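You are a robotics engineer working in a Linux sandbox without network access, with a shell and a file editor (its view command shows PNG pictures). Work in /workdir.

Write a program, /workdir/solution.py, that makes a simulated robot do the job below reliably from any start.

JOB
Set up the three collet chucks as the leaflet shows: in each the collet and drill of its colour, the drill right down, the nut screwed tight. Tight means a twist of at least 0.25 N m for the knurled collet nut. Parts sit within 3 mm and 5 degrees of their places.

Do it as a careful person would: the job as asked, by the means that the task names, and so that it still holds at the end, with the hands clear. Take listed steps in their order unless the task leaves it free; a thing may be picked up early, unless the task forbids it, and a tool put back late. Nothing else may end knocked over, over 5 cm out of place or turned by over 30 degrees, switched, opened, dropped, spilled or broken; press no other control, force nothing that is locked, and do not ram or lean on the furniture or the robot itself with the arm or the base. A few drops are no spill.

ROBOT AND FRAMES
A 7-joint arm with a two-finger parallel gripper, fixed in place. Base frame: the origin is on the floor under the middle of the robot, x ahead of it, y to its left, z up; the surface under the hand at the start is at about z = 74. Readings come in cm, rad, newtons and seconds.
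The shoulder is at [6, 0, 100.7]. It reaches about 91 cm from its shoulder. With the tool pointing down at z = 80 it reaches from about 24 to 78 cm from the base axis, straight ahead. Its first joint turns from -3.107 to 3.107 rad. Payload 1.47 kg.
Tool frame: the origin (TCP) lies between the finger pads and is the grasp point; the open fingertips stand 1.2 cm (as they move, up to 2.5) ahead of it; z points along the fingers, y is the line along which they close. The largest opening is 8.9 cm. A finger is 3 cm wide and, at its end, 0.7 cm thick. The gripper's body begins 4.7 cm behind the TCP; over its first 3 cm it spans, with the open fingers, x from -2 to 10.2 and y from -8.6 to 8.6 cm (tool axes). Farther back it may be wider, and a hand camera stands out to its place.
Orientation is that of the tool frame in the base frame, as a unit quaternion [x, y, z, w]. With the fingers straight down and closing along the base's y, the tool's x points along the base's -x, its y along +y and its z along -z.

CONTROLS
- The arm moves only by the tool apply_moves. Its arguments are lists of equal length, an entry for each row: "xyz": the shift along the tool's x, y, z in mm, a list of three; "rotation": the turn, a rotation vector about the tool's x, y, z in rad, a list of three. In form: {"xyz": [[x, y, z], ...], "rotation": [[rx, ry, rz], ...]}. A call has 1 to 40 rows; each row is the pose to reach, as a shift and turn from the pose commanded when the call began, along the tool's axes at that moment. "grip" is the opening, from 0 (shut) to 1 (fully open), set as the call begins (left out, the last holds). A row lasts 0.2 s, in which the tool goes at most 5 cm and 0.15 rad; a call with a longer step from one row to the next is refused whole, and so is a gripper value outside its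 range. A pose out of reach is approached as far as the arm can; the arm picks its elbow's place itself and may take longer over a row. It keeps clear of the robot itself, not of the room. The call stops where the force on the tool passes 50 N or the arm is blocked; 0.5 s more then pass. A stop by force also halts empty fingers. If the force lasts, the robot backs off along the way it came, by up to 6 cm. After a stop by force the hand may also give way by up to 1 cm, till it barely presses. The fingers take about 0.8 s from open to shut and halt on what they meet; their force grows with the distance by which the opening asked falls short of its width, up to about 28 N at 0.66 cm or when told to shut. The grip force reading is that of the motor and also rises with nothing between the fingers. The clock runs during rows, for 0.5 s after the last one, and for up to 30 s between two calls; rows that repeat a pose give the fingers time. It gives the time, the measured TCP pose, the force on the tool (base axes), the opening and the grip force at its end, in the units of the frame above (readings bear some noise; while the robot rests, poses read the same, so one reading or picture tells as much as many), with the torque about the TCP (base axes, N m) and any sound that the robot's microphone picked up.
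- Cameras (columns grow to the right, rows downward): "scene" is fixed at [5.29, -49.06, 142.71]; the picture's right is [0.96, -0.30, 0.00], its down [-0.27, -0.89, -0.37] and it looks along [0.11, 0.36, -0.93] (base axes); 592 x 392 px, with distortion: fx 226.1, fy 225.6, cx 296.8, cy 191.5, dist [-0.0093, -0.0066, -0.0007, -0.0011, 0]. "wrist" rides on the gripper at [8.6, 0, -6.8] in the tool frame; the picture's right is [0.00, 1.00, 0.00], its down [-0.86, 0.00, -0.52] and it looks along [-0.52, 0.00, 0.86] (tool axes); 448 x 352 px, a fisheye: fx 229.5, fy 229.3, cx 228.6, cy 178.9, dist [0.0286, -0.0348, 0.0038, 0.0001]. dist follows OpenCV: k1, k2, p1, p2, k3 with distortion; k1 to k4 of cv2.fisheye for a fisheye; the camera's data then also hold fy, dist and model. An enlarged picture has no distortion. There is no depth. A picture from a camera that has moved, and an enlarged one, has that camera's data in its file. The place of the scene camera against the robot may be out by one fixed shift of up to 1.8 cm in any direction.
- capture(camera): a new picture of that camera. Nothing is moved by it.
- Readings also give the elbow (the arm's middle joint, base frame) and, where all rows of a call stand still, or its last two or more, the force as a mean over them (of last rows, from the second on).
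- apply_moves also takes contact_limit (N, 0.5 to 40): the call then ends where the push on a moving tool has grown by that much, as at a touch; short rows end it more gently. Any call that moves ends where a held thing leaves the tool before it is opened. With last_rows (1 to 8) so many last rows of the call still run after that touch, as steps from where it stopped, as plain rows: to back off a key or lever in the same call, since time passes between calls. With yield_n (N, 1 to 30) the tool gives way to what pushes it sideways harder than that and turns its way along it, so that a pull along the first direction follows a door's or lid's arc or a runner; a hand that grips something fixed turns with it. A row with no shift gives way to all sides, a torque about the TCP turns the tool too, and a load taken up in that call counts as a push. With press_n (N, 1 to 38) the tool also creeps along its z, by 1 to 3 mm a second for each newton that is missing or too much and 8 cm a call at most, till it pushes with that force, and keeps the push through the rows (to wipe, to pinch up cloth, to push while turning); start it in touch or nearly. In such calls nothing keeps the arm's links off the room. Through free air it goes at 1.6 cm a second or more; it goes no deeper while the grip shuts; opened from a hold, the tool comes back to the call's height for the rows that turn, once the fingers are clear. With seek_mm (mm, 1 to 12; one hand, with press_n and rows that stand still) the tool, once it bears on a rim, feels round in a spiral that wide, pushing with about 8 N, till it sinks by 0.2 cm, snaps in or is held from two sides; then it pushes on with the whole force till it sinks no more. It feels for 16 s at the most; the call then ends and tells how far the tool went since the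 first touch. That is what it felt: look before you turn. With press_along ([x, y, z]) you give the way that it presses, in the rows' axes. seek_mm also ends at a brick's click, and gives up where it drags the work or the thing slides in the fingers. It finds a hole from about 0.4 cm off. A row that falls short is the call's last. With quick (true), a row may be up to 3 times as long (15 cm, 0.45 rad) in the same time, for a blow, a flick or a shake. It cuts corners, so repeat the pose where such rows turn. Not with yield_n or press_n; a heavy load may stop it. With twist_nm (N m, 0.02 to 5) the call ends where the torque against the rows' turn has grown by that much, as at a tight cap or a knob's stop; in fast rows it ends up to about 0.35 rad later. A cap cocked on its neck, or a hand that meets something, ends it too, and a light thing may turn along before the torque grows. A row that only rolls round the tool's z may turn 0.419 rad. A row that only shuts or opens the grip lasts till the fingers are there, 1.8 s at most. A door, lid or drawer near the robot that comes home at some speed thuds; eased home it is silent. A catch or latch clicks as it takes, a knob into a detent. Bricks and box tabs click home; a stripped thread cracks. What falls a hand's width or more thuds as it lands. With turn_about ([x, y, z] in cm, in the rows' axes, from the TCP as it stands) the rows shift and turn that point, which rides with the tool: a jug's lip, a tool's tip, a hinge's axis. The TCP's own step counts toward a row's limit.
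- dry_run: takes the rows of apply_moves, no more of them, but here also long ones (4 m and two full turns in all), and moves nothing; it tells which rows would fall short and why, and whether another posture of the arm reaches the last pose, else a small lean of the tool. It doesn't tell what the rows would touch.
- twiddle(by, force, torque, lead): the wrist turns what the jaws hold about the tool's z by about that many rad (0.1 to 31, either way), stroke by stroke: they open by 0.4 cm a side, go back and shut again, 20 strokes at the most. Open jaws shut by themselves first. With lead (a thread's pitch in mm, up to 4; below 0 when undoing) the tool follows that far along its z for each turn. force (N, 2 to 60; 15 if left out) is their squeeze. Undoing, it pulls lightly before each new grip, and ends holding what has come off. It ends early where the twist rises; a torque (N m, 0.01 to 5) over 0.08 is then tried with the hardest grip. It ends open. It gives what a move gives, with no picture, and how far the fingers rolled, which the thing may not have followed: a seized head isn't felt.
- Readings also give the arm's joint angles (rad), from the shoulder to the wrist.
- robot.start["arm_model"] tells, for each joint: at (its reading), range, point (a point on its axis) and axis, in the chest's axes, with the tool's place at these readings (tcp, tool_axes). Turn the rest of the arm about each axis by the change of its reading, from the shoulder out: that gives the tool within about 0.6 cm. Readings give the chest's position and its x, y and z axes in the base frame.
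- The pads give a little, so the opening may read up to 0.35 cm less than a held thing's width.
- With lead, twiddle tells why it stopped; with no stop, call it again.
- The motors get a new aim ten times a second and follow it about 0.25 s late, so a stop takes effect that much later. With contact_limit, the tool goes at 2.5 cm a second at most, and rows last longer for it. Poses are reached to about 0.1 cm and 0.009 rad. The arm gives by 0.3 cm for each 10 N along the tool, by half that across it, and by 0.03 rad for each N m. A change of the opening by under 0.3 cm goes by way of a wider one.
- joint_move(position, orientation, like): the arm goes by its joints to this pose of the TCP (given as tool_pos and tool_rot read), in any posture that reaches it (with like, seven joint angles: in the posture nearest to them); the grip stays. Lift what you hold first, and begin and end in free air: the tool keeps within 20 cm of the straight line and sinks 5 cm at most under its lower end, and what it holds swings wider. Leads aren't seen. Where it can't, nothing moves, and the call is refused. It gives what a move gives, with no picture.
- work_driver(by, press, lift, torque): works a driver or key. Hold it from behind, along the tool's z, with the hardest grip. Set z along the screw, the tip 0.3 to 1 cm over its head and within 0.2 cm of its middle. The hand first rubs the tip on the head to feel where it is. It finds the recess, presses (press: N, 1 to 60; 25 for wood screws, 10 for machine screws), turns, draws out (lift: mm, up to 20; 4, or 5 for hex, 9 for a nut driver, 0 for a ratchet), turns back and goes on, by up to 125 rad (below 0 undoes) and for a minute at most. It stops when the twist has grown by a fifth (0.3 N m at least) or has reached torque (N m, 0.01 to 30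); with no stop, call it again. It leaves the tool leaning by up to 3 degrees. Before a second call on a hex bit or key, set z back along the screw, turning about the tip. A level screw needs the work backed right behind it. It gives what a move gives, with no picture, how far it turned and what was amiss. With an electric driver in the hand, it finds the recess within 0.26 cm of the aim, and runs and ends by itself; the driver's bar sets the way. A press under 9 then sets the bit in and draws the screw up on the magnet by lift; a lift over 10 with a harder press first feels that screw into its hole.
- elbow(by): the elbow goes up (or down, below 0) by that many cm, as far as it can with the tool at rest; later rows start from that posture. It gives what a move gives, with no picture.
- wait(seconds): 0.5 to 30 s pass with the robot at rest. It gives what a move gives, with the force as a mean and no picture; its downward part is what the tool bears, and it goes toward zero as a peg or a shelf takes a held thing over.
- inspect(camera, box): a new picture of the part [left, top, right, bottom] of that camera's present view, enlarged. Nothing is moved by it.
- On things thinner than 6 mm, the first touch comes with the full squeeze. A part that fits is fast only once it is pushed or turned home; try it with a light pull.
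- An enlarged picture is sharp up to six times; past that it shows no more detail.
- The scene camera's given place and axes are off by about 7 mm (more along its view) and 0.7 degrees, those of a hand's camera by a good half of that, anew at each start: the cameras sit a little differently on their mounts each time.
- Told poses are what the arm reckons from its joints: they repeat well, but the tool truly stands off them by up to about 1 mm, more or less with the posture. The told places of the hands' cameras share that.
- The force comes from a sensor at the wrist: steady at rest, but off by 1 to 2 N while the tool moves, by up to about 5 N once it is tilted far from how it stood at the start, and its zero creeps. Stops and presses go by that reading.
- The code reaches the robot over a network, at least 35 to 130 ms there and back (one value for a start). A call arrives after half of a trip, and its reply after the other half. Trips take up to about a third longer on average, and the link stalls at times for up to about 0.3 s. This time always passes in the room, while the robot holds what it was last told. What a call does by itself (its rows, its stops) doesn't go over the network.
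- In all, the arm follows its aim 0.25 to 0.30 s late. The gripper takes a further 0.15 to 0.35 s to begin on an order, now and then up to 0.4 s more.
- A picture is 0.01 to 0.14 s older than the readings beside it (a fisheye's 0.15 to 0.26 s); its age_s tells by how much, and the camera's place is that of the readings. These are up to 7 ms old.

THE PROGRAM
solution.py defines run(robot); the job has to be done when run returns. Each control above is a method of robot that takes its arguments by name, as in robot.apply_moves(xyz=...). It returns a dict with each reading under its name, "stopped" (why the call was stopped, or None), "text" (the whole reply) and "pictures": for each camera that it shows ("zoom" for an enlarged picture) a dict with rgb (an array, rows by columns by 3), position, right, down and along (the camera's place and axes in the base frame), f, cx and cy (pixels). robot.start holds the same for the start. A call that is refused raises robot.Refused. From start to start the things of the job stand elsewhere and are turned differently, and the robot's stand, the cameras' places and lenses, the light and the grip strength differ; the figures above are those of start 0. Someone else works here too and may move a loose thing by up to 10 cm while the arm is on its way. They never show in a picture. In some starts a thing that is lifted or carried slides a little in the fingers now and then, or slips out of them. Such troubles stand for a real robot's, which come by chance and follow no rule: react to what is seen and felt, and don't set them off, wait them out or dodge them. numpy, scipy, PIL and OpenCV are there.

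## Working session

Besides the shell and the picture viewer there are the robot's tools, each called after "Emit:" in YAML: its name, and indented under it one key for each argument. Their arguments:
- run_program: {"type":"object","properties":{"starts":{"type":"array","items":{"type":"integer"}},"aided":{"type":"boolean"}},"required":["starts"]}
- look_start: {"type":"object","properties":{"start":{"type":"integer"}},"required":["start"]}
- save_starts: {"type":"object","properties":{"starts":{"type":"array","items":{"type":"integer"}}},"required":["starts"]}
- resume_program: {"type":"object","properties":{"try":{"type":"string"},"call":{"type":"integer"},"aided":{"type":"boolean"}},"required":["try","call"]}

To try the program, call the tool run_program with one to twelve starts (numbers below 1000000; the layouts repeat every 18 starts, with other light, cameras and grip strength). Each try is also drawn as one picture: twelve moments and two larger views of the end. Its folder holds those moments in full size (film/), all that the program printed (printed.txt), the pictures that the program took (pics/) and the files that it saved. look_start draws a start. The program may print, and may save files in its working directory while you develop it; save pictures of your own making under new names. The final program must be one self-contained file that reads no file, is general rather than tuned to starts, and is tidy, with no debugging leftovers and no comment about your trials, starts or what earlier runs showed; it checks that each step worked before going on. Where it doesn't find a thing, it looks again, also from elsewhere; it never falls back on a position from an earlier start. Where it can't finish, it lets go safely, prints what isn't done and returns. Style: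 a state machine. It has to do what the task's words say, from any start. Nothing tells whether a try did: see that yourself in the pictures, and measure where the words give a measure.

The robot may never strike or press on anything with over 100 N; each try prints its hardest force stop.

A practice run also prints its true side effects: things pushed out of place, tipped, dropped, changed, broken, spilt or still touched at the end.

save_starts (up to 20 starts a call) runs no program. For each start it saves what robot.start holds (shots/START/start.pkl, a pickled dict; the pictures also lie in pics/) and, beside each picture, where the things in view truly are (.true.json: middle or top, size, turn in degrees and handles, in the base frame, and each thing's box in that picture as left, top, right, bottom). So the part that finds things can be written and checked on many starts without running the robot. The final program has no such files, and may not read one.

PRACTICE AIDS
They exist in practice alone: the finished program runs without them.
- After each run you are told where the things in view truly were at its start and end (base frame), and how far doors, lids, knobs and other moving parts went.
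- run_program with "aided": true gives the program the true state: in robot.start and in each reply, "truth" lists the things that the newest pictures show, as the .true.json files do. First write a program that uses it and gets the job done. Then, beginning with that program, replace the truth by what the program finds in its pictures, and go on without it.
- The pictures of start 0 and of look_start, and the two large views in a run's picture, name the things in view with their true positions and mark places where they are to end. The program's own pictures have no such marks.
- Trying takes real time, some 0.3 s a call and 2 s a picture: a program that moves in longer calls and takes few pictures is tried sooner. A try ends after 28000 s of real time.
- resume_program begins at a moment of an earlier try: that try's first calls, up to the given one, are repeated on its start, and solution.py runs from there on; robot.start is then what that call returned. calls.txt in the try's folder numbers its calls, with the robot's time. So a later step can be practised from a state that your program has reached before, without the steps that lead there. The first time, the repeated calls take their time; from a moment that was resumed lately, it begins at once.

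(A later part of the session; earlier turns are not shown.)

```bash
cd /workdir && cat src/30_shapes.py src/40_world.py
```

```text
# ---------------------------------------------------------------- the parts and how they look

RING = np.linspace(-np.pi, np.pi, 24, endpoint=False)


class Shape:
    """A solid of revolution.

    outline: corners (radius, height, how plainly the corner shows as a circle), from the foot to the top.
    patches: (radius, height, radius, height, paint, gain per mm2 where it shows, gain where it doesn't).
    anchor: the height of the point by which it is sought. sides: the heights between which it can be gripped.
    """

    def __init__(self, outline, patches, anchor, sides=None):
        corners = np.array(outline, float)
        self.radius, self.height = corners[:, 0].max(), corners[:, 1].max()
        self.anchor, self.sides = anchor, sides
        normals = self.normals(corners[:-1], corners[1:])
        self.rings = np.c_[corners, np.vstack([normals[:1], normals]), np.vstack([normals, normals[-1:]])]
        self.rings = self.rings[corners[:, 2] > 0].astype(np.float32)
        self.flanks = np.vstack([self.strips(a, b, 4.0) for a, b, n in zip(corners, corners[1:], normals) if n[0] > 0])
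        self.patches = [(self.strips(np.array(p[:2]), np.array(p[2:4]), min(1.6 / max(map(abs, p[5:])), 9)), *p[4:])
                        for p in patches]

    @staticmethod
    def normals(start, end):
        return unit(np.stack([np.maximum(end[..., 1] - start[..., 1], 0), start[..., 0] - end[..., 0]], -1))

    def strips(self, start, end, width):
        """A face cut into strips: rows of radius, height, normal and the strip's extent."""
        count = int(np.ceil(norm(end[:2] - start[:2]) / width))
        step = (end[:2] - start[:2]) / count
        return np.array([[*(start[:2] + (i + 0.5) * step), *self.normals(start, end), *step] for i in range(count)],
                        np.float32)

    def evidence(self, view, anchors, axes, slack, above):
        """For each placing: the length of outline in view, how much of it shows, and each patch's two areas."""
        up = (axes @ view.pose[:3, :3]).astype(np.float32)
        foot = local(view.pose, anchors).astype(np.float32) - self.anchor * up
        high = -(foot * up).sum(1)
        near = -foot - high[:, None] * up
        out, high = np.maximum(norm(near), 1e-3)[:, None, None], high[:, None, None]
        basis = np.stack([unit(near), np.cross(up, unit(near)), up], 1)[:, None]
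        scale = float(view.scale(anchors.mean(0)))
        cos, sin = np.cos(RING, dtype=np.float32), np.sin(RING, dtype=np.float32)

        def pixels(r, h, cos, sin):
            return view.lens(np.stack(np.broadcast_arrays(r * cos, r * sin, h), -1) @ basis + foot[:, None, None])

        def facing(r, h, outward, upward, cos):
            return outward * (out * cos - r) + upward * (high - h)

        r, h, weight, *normals = self.rings.T[:, :, None]
        ring = pixels(r, h, cos, sin)
        seen = np.maximum(facing(r, h, *normals[:2], cos), facing(r, h, *normals[2:], cos)) > 0
        lines = [(ring, (np.roll(ring, 1, 2) - np.roll(ring, -1, 2)) / 2, weight * seen * (h > above))]
        r, h, outward, upward, dr, dh = self.flanks.T[:, :, None]
        limb = np.clip((r - upward * (high - h) / outward) / out, -1, 1)
        aside = np.sqrt(1 - limb ** 2) * np.array([-1, 1], np.float32)
        low, top = pixels(r - dr / 2, h - dh / 2, limb, aside), pixels(r + dr / 2, h + dh / 2, limb, aside)
        lines.append(((low + top) / 2, top - low, (np.abs(limb) < 1) * (h > above)))
        length = matched = 0
        for points, tangents, weight in lines:
            match, shown = view.edge_match(points, tangents, max(slack * scale, 1.2))
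            weight = weight * shown * norm(tangents) / scale
            length, matched = length + weight.sum((1, 2)), matched + (weight * match).sum((1, 2))
        areas = []
        for strips, paint, _, _ in self.patches:
            r, h, outward, upward, dr, dh = strips.T[:, :, None]
            slant = np.maximum(facing(r, h, outward, upward, cos[::2]), 0) / np.hypot(out, high - h)
            area = slant * (h > above) * np.hypot(dr, dh) * r * (4 * np.pi / len(RING))
            found = sample(view.paint(paint), pixels(r, h, cos[::2], sin[::2]))
            areas.append((area[..., None] * found).sum((1, 2)))
        return length, matched, areas

    def score(self, views, placings, slack=0.5, above=-np.inf):
        """How well the views bear out each placing: a row of the anchor's place and the axis."""
        total = 0
        for view in views:
            length, matched, areas = self.evidence(view, placings[:, :3], unit(placings[:, 3:]), slack, above)
            total = total + matched - 0.3 * length
            for area, (_, _, present, absent) in zip(areas, self.patches):
                total = total + present * area[:, 0] + absent * (area[:, 1] - area[:, 0])
        return total

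    def quality(self, views, frame, above=-np.inf):
        """The share of the outline that shows at this pose, lowered where the first patch's paint is missing."""
        placing = self.placing(frame)[None]
        found = [self.evidence(view, placing[:, :3], placing[:, 3:], 0.8, above) for view in views]
        outline = sum(f[1][0] for f in found) / (sum(f[0][0] for f in found) + 10)
        if not self.patches or not found:
            return outline
        painted, area = sum(f[2][0][0] for f in found)
        return outline * ramp((painted + 3) / (area + 3), 0.08, 0.35)

    def spheres(self):
        """Rows of x, y, z and radius that fill the solid roughly."""
        size = min(self.radius, 6.0)
        angle, height = grid(RING[::2] if self.radius > size else [0],
                             np.linspace(0.7 * size, self.height - 0.7 * size, int(self.height / size)))
        return np.c_[(self.radius - size) * heading(angle) + times(height, Z), np.full(len(angle), size)]

    def placing(self, frame):
        return np.concatenate([origin(frame) + self.anchor * axis(frame), axis(frame)], -1)

    def frame(self, placing):
        return standing(placing[..., :3] - self.anchor * unit(placing[..., 3:]), unit(placing[..., 3:]))

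    def fit(self, views, placings, spreads, above=-np.inf, pull=0.0, rounds=9):
        """Refines each placing within its spread; pull is the price of straying by one spread."""
        placings = np.atleast_2d(placings)
        spreads = np.broadcast_to(spreads, placings.shape) + 1e-4
        coarse = max(spreads[:, :3].max() / 2, 0.5)

        def score(trials, progress):
            strayed = (((trials - placings[:, None]) / spreads[:, None]) ** 2).sum(2)
            slack = coarse * (0.5 / coarse) ** min(1.4 * progress, 1)
            return self.score(views, trials.reshape(-1, 6), slack, above).reshape(strayed.shape) - pull * strayed

        best, scores = climb(score, placings, spreads, rounds)
        return self.frame(best), scores


def climb(score, starts, spreads, rounds=9, count=50):
    """Cross-entropy search from each start. Gives the best trial of each and its score."""
    rng = np.random.default_rng(0)
    mean = best = np.array(starts, float)
    spreads = np.broadcast_to(spreads, mean.shape)
    variance = spreads[:, :, None] ** 2 * np.eye(mean.shape[1])
    for step in range(rounds):
        noise = rng.normal(size=(len(mean), count, mean.shape[1]))
        trials = mean[:, None] + noise @ np.swapaxes(np.linalg.cholesky(variance), 1, 2)
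        trials[:, 0], trials[:, 1] = mean, best
        scores = score(trials, step / (rounds - 1))
        elite = np.take_along_axis(trials, np.argsort(-scores)[:, :count // 7, None], 1)
        offsets = elite - (mean + elite.mean(1))[:, None] / 2
        variance = 0.25 * variance + 0.75 * np.swapaxes(offsets, 1, 2) @ offsets / elite.shape[1]
        mean, best = elite.mean(1), elite[:, 0]
    return best, scores.max(1)


def collet_shape(colour, bore):
    r = bore / 2 + 0.15
    outline = [(r, 0, 1), (10.5, 0, 0.3), (13, 5, 0.2), (13, 26.3, 1), (13, 36, 1), (10.5, 41, 0.7),
               (r + 1.15, 41, 0.5), (r, 39.5, 1)]
    patches = [(13, 26.3, 13, 36, colour, 0.4, -0.4), (13, 12, 13, 24, colour, -0.15, 0)]
    return Shape(outline, patches, 31.0, (5, 36))


def drill_shape(colour, diameter, length):
    r = diameter / 2
    outline = [(0, 0, 0), (r - 1.2, 0, 0.5), (r, 1.2, 0.5), (r, 44, 1), (r, 52, 1), (r, length - 0.6 * r, 0.5),
               (0, length, 0)]
    patches = [(r + 0.3, 44, r + 0.3, 52, colour, 0.8, -0.8), (r, 30, r, 42, colour, -0.5, 0),
               (r, 54, r, 66, colour, -0.5, 0), (0.8 * r, 0, 0.8 * r, length, "bench", -0.04, 0.02)]
    return Shape(outline, patches, 48.0, (2, length - 0.6 * r))


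NUT = Shape([(18.5, 0, 1), (22.8, 0, 1), (23, 25, 0.7), (19.8, 29, 0.7), (7.3, 29, 2)],
            [(22, 1, 22, 27, "dark", 0.03, -0.08), (19, 29, 9, 29, "dark", 0.03, -0.08),
             (9, 0, 19, 0, "dark", 0.03, -0.08), (17, 29, 9, 29, "black", -0.1, 0), (9, 0, 17, 0, "black", 0.04, -0.06)],
            14.5, (1, 25))
CHUCK = Shape([(17.8, -12.6, 0.5), (17.8, -1.6, 1), (16.6, 0, 1), (14.2, 0, 1), (13.2, -1.8, 1)], [], 0.0)

DRILL_SIZES = {"red": (8, 94), "yellow": (10, 106), "blue": (12, 116)}
BENCH_HEIGHT = 740.0
COLLET_HEIGHT = 41.0
RIM_HEIGHT = 96.3           # of a chuck's rim over the bench
CHUCK_PITCH = 77.5
SEAT_DEPTH = 24.0           # from the rim down to the floor on which collet and drill stand
NUT_START = 2.7             # from the rim down to the foot of a nut that lies on the thread
NUT_END = 7.4               # the same for a nut that bears on the collet
THREAD_PITCH = 1.5
STAND_FLOOR = 6.0           # of the stand's holes over the bench


# ---------------------------------------------------------------- the bench and what stands on it

class Solid:
    """A box, or a cylinder along its z, about the frame's origin. room is the extra distance kept from it."""

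    def __init__(self, frame, half, is_round=False, room=0.0):
        self.frame, self.half, self.is_round, self.room = frame, np.array(half, float), is_round, room
        x, y, z = grid([-1, 1], [-1, 1], [-1, 1])
        if is_round:
            angle, z = grid(RING[::2], [-1, 1])
            x, y = np.cos(angle), np.sin(angle)
        self.corners = carry(frame, np.c_[x, y, z] * self.half)

    def distance(self, points):
        beyond = np.abs(local(self.frame, points))
        if self.is_round:
            beyond = np.stack([norm(beyond[..., :2]), beyond[..., 2]], -1)
        beyond -= self.half[-beyond.shape[-1]:]
        return norm(np.maximum(beyond, 0)) + np.minimum(beyond.max(-1), 0)

    def meets(self, point, rays, grow=0.0):
        """Which of the rays from the point run into the solid."""
        start, along = local(self.frame, point), rays @ self.frame[:3, :3] + 1e-9
        middle, half = -start / along, (self.half + grow) / np.abs(along)
        enter, leave = np.maximum((middle - half).max(-1), 0), (middle + half).min(-1)
        if not self.is_round:
            return enter < leave
        flat = along[..., :2]
        nearest = np.clip(-(flat @ start[:2]) / norm(flat) ** 2, enter, leave)
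        return (enter < leave) & (norm(start[:2] + times(nearest, flat)) < self.half[0] + grow)


def block(frame, half_length, half_width, low, high, is_round=False, room=0.0):
    return Solid(shifted(frame, axis(frame) * (low + high) / 2), [half_length, half_width, (high - low) / 2],
                 is_round, room)


def drum(frame, radius, low, high, room=0.0):
    return block(frame, radius, radius, low, high, True, room)


def clearance(solids, centres, radii, enough=25.0):
    """The least gap between the solids and each set of spheres (sets, spheres, 3), up to enough."""
    points = centres.reshape(-1, 3)
    radii = np.broadcast_to(radii, centres.shape[:-1]).ravel()
    low, high = (points.T - radii).astype(np.float32), (points.T + radii).astype(np.float32)
    gaps = np.full(len(points), enough)
    for solid in solids:
        least, most = solid.corners.min(0) - enough - solid.room, solid.corners.max(0) + enough + solid.room
        near = np.flatnonzero(low[2] < most[2])
        for i in (0, 1):
            near = near[(low[i, near] < most[i]) & (high[i, near] > least[i])]
        gaps[near] = np.minimum(gaps[near], solid.distance(points[near]) - radii[near] - solid.room)
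    return gaps.reshape(centres.shape[:-1]).min(-1)


def sheet(xs, ys, zs):
    return np.stack(grid(xs, ys, zs), 1)


def border(half_length, half_width):
    return np.vstack([sheet(np.linspace(-half_length, half_length, 9), [-half_width, half_width], [0]),
                      sheet([-half_length, half_length], np.linspace(-half_width, half_width, 7), [0])])


LEAFLET_SLOPE = turn(1.035 * X)
LEAFLET_HALF_WIDTH, LEAFLET_LENGTH = 211.0, 304.0

# Points on and round each large thing, with the paint that they should show; x runs along it, y to its back.
PLATE_MARKS = [(np.vstack([sheet(np.linspace(-112, 112, 9), [-35, 35], [42]),
                           sheet([-140, -128, 128, 140], np.linspace(-40, 40, 5), [6])]), "plate"),
               (sheet([-100, -55, -22, 22, 55, 100], [-15, 15], [60]), "dark"),
               (border(153, 53), "bench"), (border(175, 75), "bench")]
STAND_MARKS = [(sheet([-82, -70, -28, 28, 70, 82], [-27, -14, 14, 27], [2, 30]), "wood"),
               (border(90, 35), "bench")]
LEAFLET_MARKS = [(sheet(np.linspace(-206, 206, 9), [4, 12], [0]) @ LEAFLET_SLOPE.T, "paper"),
                 (sheet([-206, 206], np.linspace(10, 290, 9), [0]) @ LEAFLET_SLOPE.T, "paper"),
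                 (sheet(np.linspace(-206, 206, 9), [-5, -14], [0]), "bench"),
                 (sheet([-219, 219], np.linspace(0, 120, 7), [0]) @ LEAFLET_SLOPE.T, "bench")]


def find_fixture(marks, views, centre, reach, hidden=()):
    """The frame in which the marks suit the views best, within reach of centre, and how well (0 to 1)."""
    paints = {name: [view.paint(name, hidden) for view in views] for name in {"bench", *(name for _, name in marks)}}

    def frames(places):
        return pose(turn(times(places[..., 2], Z)), centre + times(places[..., 0], X) + times(places[..., 1], Y))

    def share(points, paint):
        found = sum(sample(image, view.project(points)) for view, image in zip(views, paints[paint]))
        return (found[..., 0] + 0.06) / (found[..., 1] + 0.2)

    def score(places, _=None):
        placed = frames(places)
        return np.prod([share(carry(placed, points), paint).mean(-1) for points, paint in marks], 0) ** (1 / len(marks))

    steps = np.arange(-reach, reach, 14)
    spots = sheet(steps, steps, [0])
    inner = share(centre + spots[:, None] + sheet([-22, 0, 22], [-22, 0, 22], [15]), marks[0][1]).mean(1)
    outer = share(centre + spots[:, None] + 110 * heading(RING[::2]), "bench").mean(1)
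    edge = share(centre + spots + 10 * Z, marks[0][1])
    spots = spots[np.argsort(-np.minimum(inner, 0.6) * np.minimum(outer, 0.55) * (1 + edge))[:400]]
    places = (spots[:, None] + times(RING, Z)).reshape(-1, 3)
    best, scores = climb(score, places[np.argsort(-score(places))[:8]], [10, 10, 0.1])
    return frames(best[scores.argmax()]), scores.max()


def find_bench(views, plate):
    """The green top on which the plate is bolted square, as a solid."""
    steps = np.arange(-900, 900, 4.0)
    spots = sheet(steps, steps, [0]).reshape(len(steps), len(steps), 3)
    found = sum(sample(view.paint("bench"), view.project(carry(plate, spots))) for view in views)
    labels, _ = ndimage.label(ndimage.binary_opening(found[..., 0] > 0.7 * found[..., 1] + 0.1, iterations=5))
    nearby = labels[norm(spots) < 250]
    if not nearby.any():
        return None
    top = labels == np.bincount(nearby[nearby > 0]).argmax()
    (left, right), (front, back) = [steps[top.sum(i) > 0.15 * top.sum(i).max()][[0, -1]] for i in (1, 0)]
    middle = plate @ standing([(left + right) / 2, (front + back) / 2, 0])
    return block(middle, (right - left) / 2 + 2, (back - front) / 2 + 2, -40, 0, room=-1.2)
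```

```bash
cd /workdir && cat src/45_find.py
```

```text
def rims_of(plate):
    return carry(plate, sheet([-CHUCK_PITCH, 0, CHUCK_PITCH], [0], [RIM_HEIGHT]))


def upright(points):
    return np.concatenate([points, np.broadcast_to(Z, points.shape)], -1)


def sight_rims(view, plate, reach):
    """The chucks whose rims the view shows plainly, as pairs of the chuck's number and the rim's place."""
    def rims(shifts):
        return rims_of(shifted(swung(plate, shifts[..., 3], origin(plate)), shifts[..., :3]))

    def score(shifts, progress):
        found = CHUCK.score([view], upright(rims(shifts)).reshape(-1, 6), 2.0 * 0.25 ** progress)
        return found.reshape(shifts.shape[:-1] + (3,)).sum(-1)

    steps = np.arange(-reach, reach + 1, 3)
    shifts = np.stack(grid(steps, steps, [0], np.linspace(-1, 1, 5) * reach / 250), 1)
    best, scores = climb(score, shifts[np.argsort(-score(shifts, 0))[:4]], [2, 2, 4, 0.02], 11)
    sights = []
    for number, rim in enumerate(rims(best[scores.argmax()])):
        frame = CHUCK.fit([view], upright(rim), [0.5, 0.5, 0.5, 0, 0, 0], pull=0.5, rounds=6)[0][0]
        if view.shows(rim) and CHUCK.quality([view], frame) > 0.45:
            sights.append((number, origin(frame)))
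    return sights


def calibrate(sightings, plate):
    """The hand camera's mount and the plate's frame that best explain (view, chuck's number, place) sightings.

    Also gives the typical miss in mm."""
    told = np.array([view.told for view, _, _ in sightings])
    seen = np.array([local(view.pose, place) for view, _, place in sightings])
    numbers = [number for _, number, _ in sightings]

    def unpack(x):
        return pose(turn(x[3:6] / 500), x[:3]), shifted(swung(plate, x[9] / 100, origin(plate)), x[6:9])

    def misses(x):
        mount, frame = unpack(x)
        cameras = told @ mount
        expected = np.einsum("nij,ni->nj", cameras[:, :3, :3], rims_of(frame)[numbers] - origin(cameras))
        return times(norm(seen), unit(expected) - unit(seen))

    fit = least_squares(lambda x: np.r_[misses(x).ravel(), x[:6] / 15, x[6:] / 100], np.zeros(10),
                        loss="soft_l1", f_scale=0.5)
    return *unpack(fit.x), np.median(norm(misses(fit.x)))


def fluted_end_up(shape, views, frame):
    """The drill's frame, turned end for end if the rougher side of its band lies toward the foot."""
    roughness = np.zeros(2)
    for view in views:
        across = unit(np.cross(axis(frame), origin(frame) - origin(view.pose))) * shape.radius
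        spots = (origin(frame) + times(shape.anchor + np.outer([-1, 1], np.arange(9, 38, 1.5)), axis(frame))[:, None]
                 + times([[-0.6], [-0.3], [0], [0.3], [0.6]], across))
        if view.shows(spots).all():
            levels = sample(blur(np.log(view.rgb.mean(2) + 15), 0.8), view.project(spots))
            roughness += np.abs(np.diff(levels)).mean((1, 2))
    placing = shape.placing(frame)
    return shape.frame(placing * [1, 1, 1, -1, -1, -1]) if roughness[0] > 1.25 * roughness[1] else frame


def sight_in_hand(shape, view, expected):
    """The pose of a gripped part in the tool's frame; it may have slid or swivelled between the pads."""
    spreads = np.outer([1, 4], [1, 0, 1, 0.015, 0, 0.015]) + [0, 0.3, 0, 0, 0.003, 0]
    frames, scores = shape.fit([view], np.tile(shape.placing(expected), (2, 1)), spreads, pull=1.0)
    return frames[int(scores[1] > scores[0] + 0.1 * abs(scores[0]))]


class Part:
    def __init__(self, kind, colour, shape):
        self.kind, self.colour, self.shape = kind, colour, shape
        self.frame = None       # None while its place is unknown
        self.chuck = None       # the chuck in which it sits

    def __str__(self):
        return f"{self.colour} {self.kind}" if self.colour else self.kind

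    def solid(self):
        """A drill in a chuck is known so well that the hand's links may pass it more closely."""
        room = -2.5 if self.chuck and self.kind == "drill" else 0.0
        return drum(self.frame, self.shape.radius, 0, self.shape.height, room)

    def middle(self):
        return origin(self.frame) + axis(self.frame) * self.shape.height / 2


class Chuck:
    def __init__(self, colour, rim):
        self.colour, self.rim = colour, rim
        self.parts = {}
        self.tight = False
        self.attempts = 0       # at the present step

    def seat(self, kind):
        """Where the foot of such a part comes to rest."""
        return self.rim - Z * (NUT_START if kind == "nut" else SEAT_DEPTH)

    def mouth(self):
        """The highest point of the chuck and of what is in it."""
        return self.rim + Z * max([0] + [part.shape.height - SEAT_DEPTH for part in self.parts.values()])


class Cell:
    """What is known of the bench and the things on it."""

    GOOD_FIT = 0.5

    def __init__(self, plate, shoulder):
        self.shoulder = shoulder
        self.set_plate(plate)
        self.bench = self.stand = self.leaflet = None
        self.chucks = []
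        self.parts = [Part("collet", c, collet_shape(c, DRILL_SIZES[c][0])) for c in COLOURS]
        self.parts += [Part("drill", c, drill_shape(c, *DRILL_SIZES[c])) for c in COLOURS]
        self.parts += [Part("nut", None, NUT) for _ in COLOURS]

    def set_plate(self, plate):
        """The plate's y is made to point away from the robot."""
        self.plate = plate if axis(plate, 1) @ (origin(plate) - self.shoulder) > 0 else swung(plate, np.pi, origin(plate))

    @property
    def level(self):
        return self.plate[2, 3]

    def spot(self, along, back, height):
        return carry(self.plate, np.array([[along, back, height]]))[0]

    def loose(self):
        return [part for part in self.parts if part.chuck is None]

    def missing(self):
        return [part for part in self.parts if part.frame is None]

    def take_stock(self):
        """Books each part that sits right down in a chuck that wants it."""
        for part in self.loose():
            for chuck in self.chucks:
                if (part.frame is not None and part.colour in (None, chuck.colour) and part.kind not in chuck.parts
                        and norm(origin(part.frame) - chuck.seat(part.kind)) < 2.5 and part.frame[2, 2] > 0.998):
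                    chuck.parts[part.kind], chuck.attempts = part, 0
                    part.chuck, part.frame = chuck, standing(chuck.seat(part.kind))

    def plate_solids(self):
        solids = [block(self.plate, 146, 46, 0, 9), block(self.plate, 140, 36, 9, 14), block(self.plate, 118, 41, 0, 46)]
        for rim in rims_of(self.plate):
            solids += [drum(standing(rim), 31.5, -52, -33), drum(standing(rim), 17.8, -34, 0)]
        return solids

    def stand_solids(self):
        return [] if self.stand is None else [block(self.stand, 90, 32, 0, 33, room=1)]

    def leaflet_solids(self):
        if self.leaflet is None:
            return []
        face = self.leaflet @ pose(LEAFLET_SLOPE, LEAFLET_SLOPE @ Y * LEAFLET_LENGTH / 2)
        return [block(face, LEAFLET_HALF_WIDTH, LEAFLET_LENGTH / 2, -8, 0, room=7)]

    def walls(self):
        """A wall is taken to stand behind the bench and at each of its ends."""
        frame, (length, width, _) = self.bench.frame, self.bench.half
        sides = (axis(frame, 0), length), (-axis(frame, 0), length), (axis(frame, 1), width)
        return [block(pose(turn(bearing(outward) * Z), origin(frame) + outward * (half + 200)), 200, 1500, 0, 1500,
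                      room=5) for outward, half in sides]

    def part_solids(self, without=None):
        return [part.solid() for part in self.parts if part.frame is not None and part is not without]

    def things(self, without=None):
        return self.plate_solids() + self.stand_solids() + self.leaflet_solids() + self.part_solids(without)

    def solids(self, without=None):
        return [self.bench, *self.walls(), *self.things(without)]

    def map_furniture(self, views):
        """Finds the bench's edges, the leaflet and the drill stand. True if all are known."""
        if self.bench is None:
            self.bench = find_bench(views, self.plate)
        leaflet, fit = find_fixture(LEAFLET_MARKS, views, origin(self.plate), 550, self.plate_solids())
        self.leaflet = leaflet if fit > 0.6 else self.leaflet
        dbg("leaflet", origin(leaflet).round(), round(bearing(axis(leaflet, 0)), 2), "%.2f" % fit)  #D
        stand, fit = find_fixture(STAND_MARKS, views, origin(self.plate), 600, self.plate_solids())
        self.stand = stand if fit > 0.5 else self.stand
        dbg("stand", origin(stand).round(), round(bearing(axis(stand, 0)), 2), "%.2f" % fit)  #D
        return all(thing is not None for thing in (self.bench, self.leaflet, self.stand))

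    def read_labels(self, views):
        """Gives each chuck the colour of the label below it. True if there is one of each."""
        labels = carry(self.plate, sheet(np.arange(-26, 27, 4), [-40], [17, 24, 31])) + (
            rims_of(self.plate) - rims_of(self.plate)[1])[:, None]
        shares = [sum(sample(view.paint(colour), view.project(labels))[..., 0].mean(1) for view in views)
                  for colour in COLOURS]
        self.chucks = [Chuck(COLOURS[i], rim) for i, rim in zip(np.argmax(shares, 0), rims_of(self.plate))]
        return len({chuck.colour for chuck in self.chucks}) == len(COLOURS)

    def in_sight(self, eyes, target, without=None):
        """Whether nothing known stands between each of the eyes and the target."""
        return ~np.any([solid.meets(target, unit(eyes - target)) for solid in self.things(without)
                        if solid.distance(target) > 0], 0)

    def fit_part(self, part, views, point):
        """The pose of the part that suits the views best with its anchor near the point, and its quality.

        Poses in which it rests on the bench or in the stand are preferred to ones in which it leans on something."""
        shape = part.shape
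        floor = self.level + (STAND_FLOOR if part.kind == "drill" else 0)
        level = heading(np.linspace(0, 2 * np.pi, 36, endpoint=False))
        sway = 0.02 if part.kind == "drill" else 0
        families = [([Z], [floor + shape.anchor], [2, 2, 0, sway, sway, 0]),
                    ([-Z], [floor + shape.height - shape.anchor], [2, 2, 0, sway, sway, 0]),
                    (level, [self.level + shape.radius], [2, 2, 0, 0.08, 0.08, 0]),
                    (unit(np.vstack([level[::2] + rise * Z for rise in (-3, -1, -0.35, 0, 0.35, 1, 3)])),
                     point[2] + np.array([-4, 4]), [3, 3, 3, 0.13, 0.13, 0.13])]
        starts, spreads = [], []
        for axes, heights, spread in families:
            steps = np.linspace(-1, 1, 5 if len(axes) == 1 else 2) * (1 + shape.radius / (3 if len(axes) == 1 else 8))
            places = sheet(point[0] + steps, point[1] + steps, heights)
            placings = np.hstack([np.repeat(places, len(axes), 0), np.tile(axes, (len(places), 1))])
            if abs(heights[0] - point[2]) < 30:
                best = placings[np.argsort(-shape.score(views, placings, 2.5))[:1 if len(axes) == 1 else 2]]
                if len(axes) > 1:
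                    best = np.vstack([best, best[:1] * [1, 1, 1, -1, -1, -1]])
                starts += list(best)
                spreads += [spread] * len(best)
        frames, scores = shape.fit(views, np.array(starts), np.array(spreads, float), rounds=11)
        frame = frames[(scores - 0.12 * np.abs(scores) * (np.array(spreads)[:, 2] > 0)).argmax()]
        if part.kind == "drill" and abs(frame[2, 2]) < 0.8:
            frame = fluted_end_up(shape, views, frame)
        return frame, shape.quality(views, frame, self.hidden_height(part, frame))

    def hidden_height(self, part, frame):
        """Up to which of its own heights the part is inside the stand or a chuck."""
        foot = origin(frame)
        if frame[2, 2] > 0.95 and part.kind != "nut":
            for chuck in self.chucks:
                if norm((chuck.rim - foot)[:2]) < 6:
                    return chuck.rim[2] - foot[2] + (COLLET_HEIGHT - SEAT_DEPTH) * (part.kind == "drill")
            if any(stand.distance(foot) < 0 for stand in self.stand_solids()):
                return self.level + 32 - foot[2]
        return -np.inf

    def showing(self, part):
        """Points along the stretch of the part that is in the open."""
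        low = max(self.hidden_height(part, part.frame), 0)
        return carry(part.frame, times(np.linspace(low + 4, part.shape.height, 3), Z))

    def follow_part(self, part, views, spread=1.5):
        """Refines the pose of a part that is expected where it was. Gives the pose and its quality."""
        sway = 0.015 if part.kind == "drill" or abs(part.frame[2, 2]) < 0.999 else 0
        above = self.hidden_height(part, part.frame)
        frames, _ = part.shape.fit(views, part.shape.placing(part.frame), [spread, spread, 0.3, sway, sway, sway / 4],
                                   above, pull=1.0)
        return frames[0], part.shape.quality(views, frames[0], above)

    def blobs(self, views, paint, radius, known, count):
        """Places, likeliest first, at which the views agree on paint that the known solids don't explain."""
        heights = self.level + np.arange(3, 175, 3.0)
        images, points = [], []
        for view in views:
            size = radius * view.scale(view.on_level(view.size / 2, self.level))
            images.append(blur(view.paint(paint, known) * view.cover([self.bench], -8.0)[..., None], 0.4 * size + 0.5))
            amount = images[-1][..., 0]
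            peaks = np.argwhere((amount == ndimage.maximum_filter(amount, int(2 * size + 3))) & (amount > 0.05))
            peaks = peaks[np.unique(peaks // int(2 * size + 3), axis=0, return_index=True)[1]]
            points.append(view.on_level(peaks[:, None, ::-1], heights).reshape(-1, 3))
        points = np.vstack(points)
        votes = sum(np.sqrt(np.abs(sample(image, view.project(points)))) for view, image in zip(views, images))
        scores = votes[:, 0] / (votes[:, 1] + 1) * (1 - (points[:, 2] - self.level) / 600)
        places = []
        while len(places) < count and scores.max(initial=0) > 0.15:
            places.append(points[scores.argmax()])
            scores[norm((points - places[-1]) * [1, 1, 0.3]) < 20 + radius] = 0
        return places

    def unexplained(self, views):
        """Places on the bench at which there is something that isn't known."""
        return self.blobs(views, "clutter", 12.0, self.things(), 14)

    def identify(self, views, spot):
        """Gives a pose to each missing part that all the views show near the spot."""
        for part in sorted(self.missing(), key=lambda part: (part.kind == "drill") != (norm(spot - origin(self.stand)) < 90)):
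            labels = block(shifted(self.plate, -40 * axis(self.plate, 1)), 112, 2, 11, 38)
            rims = [drum(standing(chuck.rim), 17, -13, -2) for chuck in self.chucks]
            known = [labels, *rims, *self.leaflet_solids(), *self.part_solids()] if part.colour else self.things()
            for point in self.blobs(views, part.colour or "dark", part.shape.radius, known, 3):
                if norm((point - spot)[:2]) < 80 and all(view.shows(point) for view in views):
                    frame, quality = self.fit_part(part, views, point)
                    dbg("  fit", str(part), origin(frame).round(1), axis(frame).round(2), "q %.2f" % quality)  #D
                    if quality > self.GOOD_FIT:
                        part.frame = frame
                        break
```

```bash
cd /workdir && cat src/50_plan.py
```

```text
# ---------------------------------------------------------------- planning

YAW_LIMIT = 2.85
TIGHT_GAP = 2.0             # the least room round the hand where it grips
TRAVEL_GAP = 8.0            # and on its way
NUT_OPENING = 54.0          # with which the fingers go back round a nut


def spins(frame, angles=RING):
    """The frame of a part in each of its turns about its own axis; in the first, y is level."""
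    direction = axis(frame)
    axes = turn(bearing(direction) * Z) @ turn(np.arccos(np.clip(direction[2], -1, 1)) * Y)
    return pose(axes @ turn(times(angles, Z)), origin(frame))


def grips_on(shape, tilts, heights, depths, offsets):
    """Hand poses in a part's frame that take it between the pads, and the length along which the pads touch it.

    The point at that height on the part's axis lies depth ahead of the TCP and offset toward the camera."""
    tilt, height, depth, offset = grid(tilts, heights, depths, offsets)
    axes = hand_axes(0 * tilt, tilt)
    grips = pose(axes, times(height, Z) - times(depth, axes[..., 2]) - times(offset, axes[..., 0]))
    side = carry(np.linalg.inv(grips), times(np.arange(*shape.sides), Z))
    behind = fingertip(2 * shape.radius) - side[..., 2]
    return grips, ((np.abs(side[..., 0]) < PAD_HALF_WIDTH) & (behind > 1.5) & (behind < PAD_LENGTH)).sum(1)


def held(shape, grip):
    """The spheres of a gripped part, in tool axes."""
    spheres = shape.spheres()
    return np.c_[local(grip, spheres[:, :3]), spheres[:, 3]]


class Transfer:
    """One way of taking a part to a target pose."""

    def __init__(self, part, chuck, target, grip, pick, place, opening):
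        self.part, self.chuck, self.target = part, chuck, target
        self.grip, self.pick, self.place, self.opening = grip, pick, place, opening
        self.route = None

    def hover(self):
        """The hand's pose with the part just clear of its target."""
        depth = 0 if self.chuck is None else self.chuck.mouth()[2] - self.target[2, 3]
        return shifted(self.place, Z * (depth + (24 if self.part.kind == "drill" else 13)))


class Planner:
    """Chooses poses and paths that the arm can reach without touching anything."""

    APPROACH = 50.0

    def __init__(self, arm, eyes, cell):
        self.arm, self.chain, self.eyes, self.cell = arm, arm.chain, eyes, cell

    def room(self, hands, opening, without=None, load=np.empty((0, 4))):
        """The gap between the hand, with its load, and the nearest solid."""
        spheres = hand_spheres(opening)
        spheres = np.vstack([np.c_[spheres[:, :3], spheres[:, 3] + spheres[:, 4]], load])
        solids = self.cell.solids(without)
        return np.concatenate([[], *(clearance(solids, carry(hands[i:i + 1000], spheres[:, :3]), spheres[:, 3], 15.0)
                                     for i in range(0, len(hands), 1000))])

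    def strain(self, hands):
        """The price of holding each pose; infinite where it is out of reach."""
        slack, yaw = self.chain.slack(hands), np.abs(to_coords(hands)[..., 5])
        tilt = np.arccos(np.clip(-hands[..., 2, 2], -1, 1))
        price = tilt + 2 * ramp(slack, 35, 0) + ramp(yaw, 2.2, 3.2)
        return np.where((slack > 4) & (yaw < YAW_LIMIT) & (tilt < 1.65), price, np.inf)

    def rehearse(self, joints, corners):
        """The posture after following the corners, or None if the arm falls short or comes near something."""
        joints, limbs = joints[None], []
        for goal in path_through(corners, 45.0, 0.2):
            joints, miss, points = self.chain.reach(joints, goal[None])
            if miss[0] > 3:
                return None
            limbs.append(np.vstack([np.linspace(points[0, 3], points[0, 5], 8), points[0, 6:]]))
        return joints[0] if clearance(self.cell.solids(), np.array(limbs), 68.0).min() > 0 else None

    def route(self, joints, start, goal, opening, without=None, load=np.empty((0, 4))):
        """The corners of a free way from start to goal and the posture at its end, or None."""
        top = max(start[2, 3], goal[2, 3])

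        def raised(hand, rise):
            return [shifted(hand, Z * (top + rise - hand[2, 3]))] if top + rise > hand[2, 3] + 1 else []

        ways = [[]] + [raised(start, rise) + raised(goal, rise) for rise in (0, 40, 90, 160)]
        between = self.home(to_coords(np.array([start, goal]))[:, 5].mean())
        ways += [raised(start, rise) + [between] + raised(goal, rise) for rise in (0, 90)]
        needed = min(TRAVEL_GAP, max(self.room(np.array([start, goal]), opening, without, load).min() - 1, -3))
        for way in ways:
            corners = [start, *way, goal]
            if self.room(path_through(corners, 10.0, 0.08), opening, without, load).min() > needed:
                posture = self.rehearse(joints, corners)
                if posture is not None:
                    return corners[1:], posture
        return None

    def home(self, yaw, along=0.0, height=330.0):
        return from_coords(np.r_[self.cell.spot(along, -130, height), 0, 0, yaw])

    def effort(self, start, goals):
        change = to_coords(goals) - to_coords(start)
        return norm(change[..., :3]) / 500 + norm(change[..., 3:]) / 3

    def viewpoints(self, points, earlier=(), without=None, ideal=0.75):
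        """Hand poses, best first, that see the points at a slant and from another side than the earlier views."""
        middle = points.mean(0)
        side, slant, distance, yaw, tilt = grid(RING, [0.3, 0.5, 0.75], [290, 370],
                                                [-0.7, 0, 0.7], [-0.5, -0.25, 0, 0.25])
        eyes = middle + times(distance * np.sin(slant), heading(side)) + times(distance * np.cos(slant), Z)
        axes = hand_axes(side + yaw, tilt)
        hands = np.concatenate([[self.arm.aim], pose(axes, eyes - axes @ origin(self.eyes.on_hand))])
        cameras = self.eyes.camera(hands)
        offsets = origin(cameras) - middle
        slant = np.arccos(unit(offsets)[:, 2])
        pixels = self.eyes.lens.lens(carry(np.linalg.inv(cameras), points))
        aside = (np.abs(pixels / self.eyes.lens.size - [0.5, 0.37]) / [0.3, 0.2]).max((1, 2))
        good = (aside < 1) & (norm(offsets) < 430) & (hands[:, 2, 3] > self.cell.level + 165)
        for view in earlier:
            good &= unit(offsets) @ unit(origin(view.pose) - middle) < np.cos(0.6)
        hidden = np.mean([~self.cell.in_sight(origin(cameras), point, without) for point in points], 0)
        price = self.strain(hands) + self.effort(self.arm.aim, hands) + 10 * hidden
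        price += norm(offsets) / 300 + aside / 2 + 3 * np.abs(slant - ideal)
        hands = hands[np.argsort(np.where(good, price, np.inf))[:min((good & np.isfinite(price)).sum(), 60)]]
        return hands[self.room(hands, FULL_OPENING) > 14]

    def prices(self, part, hands, opening):
        """The price of gripping or letting go of the part with each hand pose; infinite if that can't be done."""
        price = self.strain(hands)
        for width in (opening, 2 * part.shape.radius):
            able = np.isfinite(price)
            gap = self.room(hands[able], width, part)
            price[able] += np.where(gap > TIGHT_GAP, 3 / np.maximum(gap, TIGHT_GAP), np.inf)
        return price

    def grips(self, part, opening, thorough):
        """Grips that hold the part well and leave it room, with their prices."""
        shape = part.shape
        tilts = np.arange(-12, 12) * np.pi / 12 if thorough else np.arange(-4, 5) * np.pi / 12
        low, high = shape.sides
        heights = [high - below for below in (-4, 0, 4.3, 9, 15, 23, 33, 45) if high - below > low + 5]
        depths = fingertip(2 * shape.radius) - np.array([2.8, 5, 9, 15] if thorough else [5, 9, 15])
        grips, touch = grips_on(shape, tilts, heights, depths, [-8, 0, 8] if thorough or shape is NUT else [0])
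        spheres = hand_spheres(opening)
        gap = clearance([drum(np.eye(4), shape.radius, 0, shape.height)], carry(grips, spheres[:, :3]), spheres[:, 3])
        good = (gap > 2.5) & (touch > (15 if part.kind == "drill" else 6))
        return grips[good], 2 * ramp(touch[good], 24 if part.kind == "drill" else 19, 9)

    def transfer(self, part, targets, chuck=None):
        """The best way to take the part to the first of the target poses that it can be taken to, or None."""
        for thorough, spare in ((False, 14), (True, 14), (True, 7)):
            opening = 2 * part.shape.radius + spare
            grips, price = self.grips(part, opening, thorough)
            picks = spins(part.frame) @ grips[:, None]
            price = self.prices(part, picks, opening) + price[:, None]
            able = np.isfinite(price).any(1)
            grips, picks, price = grips[able], picks[able], price[able] + 0.3 * self.effort(self.arm.aim, picks)[able]
            for target in targets if able.any() else ():
                places = spins(target) @ grips[:, None]
                swing = np.abs(to_coords(picks)[:, :, None, 5] - to_coords(places)[:, None, :, 5])
                total = price[:, :, None] + self.prices(part, places, opening)[:, None] + 0.3 * swing
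                for _ in range(25):
                    g, i, j = np.unravel_index(total.argmin(), total.shape)
                    if not np.isfinite(total[g, i, j]):
                        break
                    plan = Transfer(part, chuck, target, grips[g], picks[g, i], places[g, j], opening)
                    if self.complete(plan):
                        dbg("  plan", thorough, spare, _, "%.1f" % total[g, i, j], "grip", origin(grips[g]).round(), "pick", to_coords(plan.pick)[3:].round(2), "place", to_coords(plan.place)[3:].round(2), len(plan.route))  #D
                        return plan
                    alike = axis(grips) @ axis(grips[g]) > 0.99
                    total[alike, i] += 0.7
                    total[alike, :, j] += 0.7
                    total[alike, i, j] = np.inf
        return None

    def complete(self, plan):
        """Rehearses the whole transfer and gives it its route. False if some stretch can't be gone."""
        above = shifted(plan.pick, self.APPROACH * Z)
        arrival = self.route(self.arm.joints, self.arm.aim, above, plan.opening)
        joints = arrival and self.rehearse(arrival[1], [above, plan.pick])
        plan.route = None if joints is None else self.delivery(plan, joints, plan.pick)
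        return plan.route is not None

    def delivery(self, plan, joints, start):
        """The corners by which the gripped part is lifted and brought over its target from the front, or None."""
        part, width, load = plan.part, 2 * plan.part.shape.radius, held(plan.part.shape, plan.grip)
        lifts = shifted(start, times(np.arange(55, 200, 15), Z))
        free = clearance(self.cell.things(part), carry(lifts, load[:, :3]), load[:, 3]) > 12
        corners = [lifts[free.argmax()]]
        joints = self.rehearse(joints, [start, *corners])
        gate = shifted(plan.hover(), -70 * axis(self.cell.plate, 1))
        in_front = local(self.cell.plate, origin(start))[1] < 0 or norm((origin(start) - origin(gate))[:2]) > 150
        for goal in [gate, plan.hover()] if plan.chuck and in_front else [plan.hover()]:
            way = None if joints is None else self.route(joints, corners[-1], goal, width, part, load)
            if way is None:
                return None
            corners, joints = corners + way[0], way[1]
        return None if self.rehearse(joints, [plan.hover(), plan.place]) is None else corners

    def parking(self, part):
        """Poses on free spots of the bench in which the part may be easier to take: upright, else lying."""
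        spots = carry(self.cell.plate, sheet(np.arange(-240, 241, 40), np.arange(-260, -120, 40), [0]))
        free = clearance(self.cell.things(part), spots[:, None] + 20 * Z, 0.0, 110.0)
        outward = spots - self.chain.shoulder
        spot = spots[np.argmax(free - 0.2 * np.abs(norm(outward[:, :2]) - 520) - 0.05 * norm(spots - part.middle()))]
        lying = [standing(spot + part.shape.radius * Z - way * part.shape.height / 2, way)
                 for way in heading(bearing(spot - self.chain.shoulder) + np.array([2, 1, 3, 0]) * np.pi / 2)]
        return lying if part.kind == "drill" else [standing(spot), *lying]

    def stroke(self, chuck):
        """Hand poses, 0.1 rad apart, that turn the chuck's nut clockwise as far as there is room; or None."""
        grips, touch = grips_on(NUT, [-0.55, -0.44, -0.33, 0, 0.33, 0.44, 0.55, 0.7], [16, 20], [12, 15], [-9, -5, 0, 5, 9])
        hands = spins(standing(chuck.rim - NUT_END * Z), -np.arange(0, 4 * np.pi, 0.1)) @ grips[touch > 9, None]
        price = self.prices(chuck.parts["nut"], hands[:, :63], NUT_OPENING) + ramp(touch[touch > 9], 18, 8)[:, None]
        windows = np.lib.stride_tricks.sliding_window_view(np.tile(price, 2), 25, 1)[:, :63]
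        price = np.maximum.accumulate(windows, 2) + 30 / (np.arange(25) + 0.01)
        for _ in range(40):
            g, first, steps = np.unravel_index(price.argmin(), price.shape)
            if price[g, first, steps] > 20:
                break
            poses = hands[g, first:first + steps + 1]
            above = shifted(poses[0], chuck.mouth() - chuck.rim)
            arrival = self.route(self.arm.joints, self.arm.aim, above, NUT_OPENING)
            if arrival and self.rehearse(arrival[1], [above, *poses, *poses[::-1]]) is not None:
                dbg("  stroke", steps, _, "%.1f" % price[g, first, steps], to_coords(poses[0]).round(2), to_coords(poses[-1])[3:].round(2), "gap %.1f" % self.room(poses, NUT_OPENING, chuck.parts["nut"]).min())  #D
                return poses
            price[:, max(first - 2, 0):first + 3, max(steps - 3, 0):] += 0.5
            price[g] += 0.5
        return None
```

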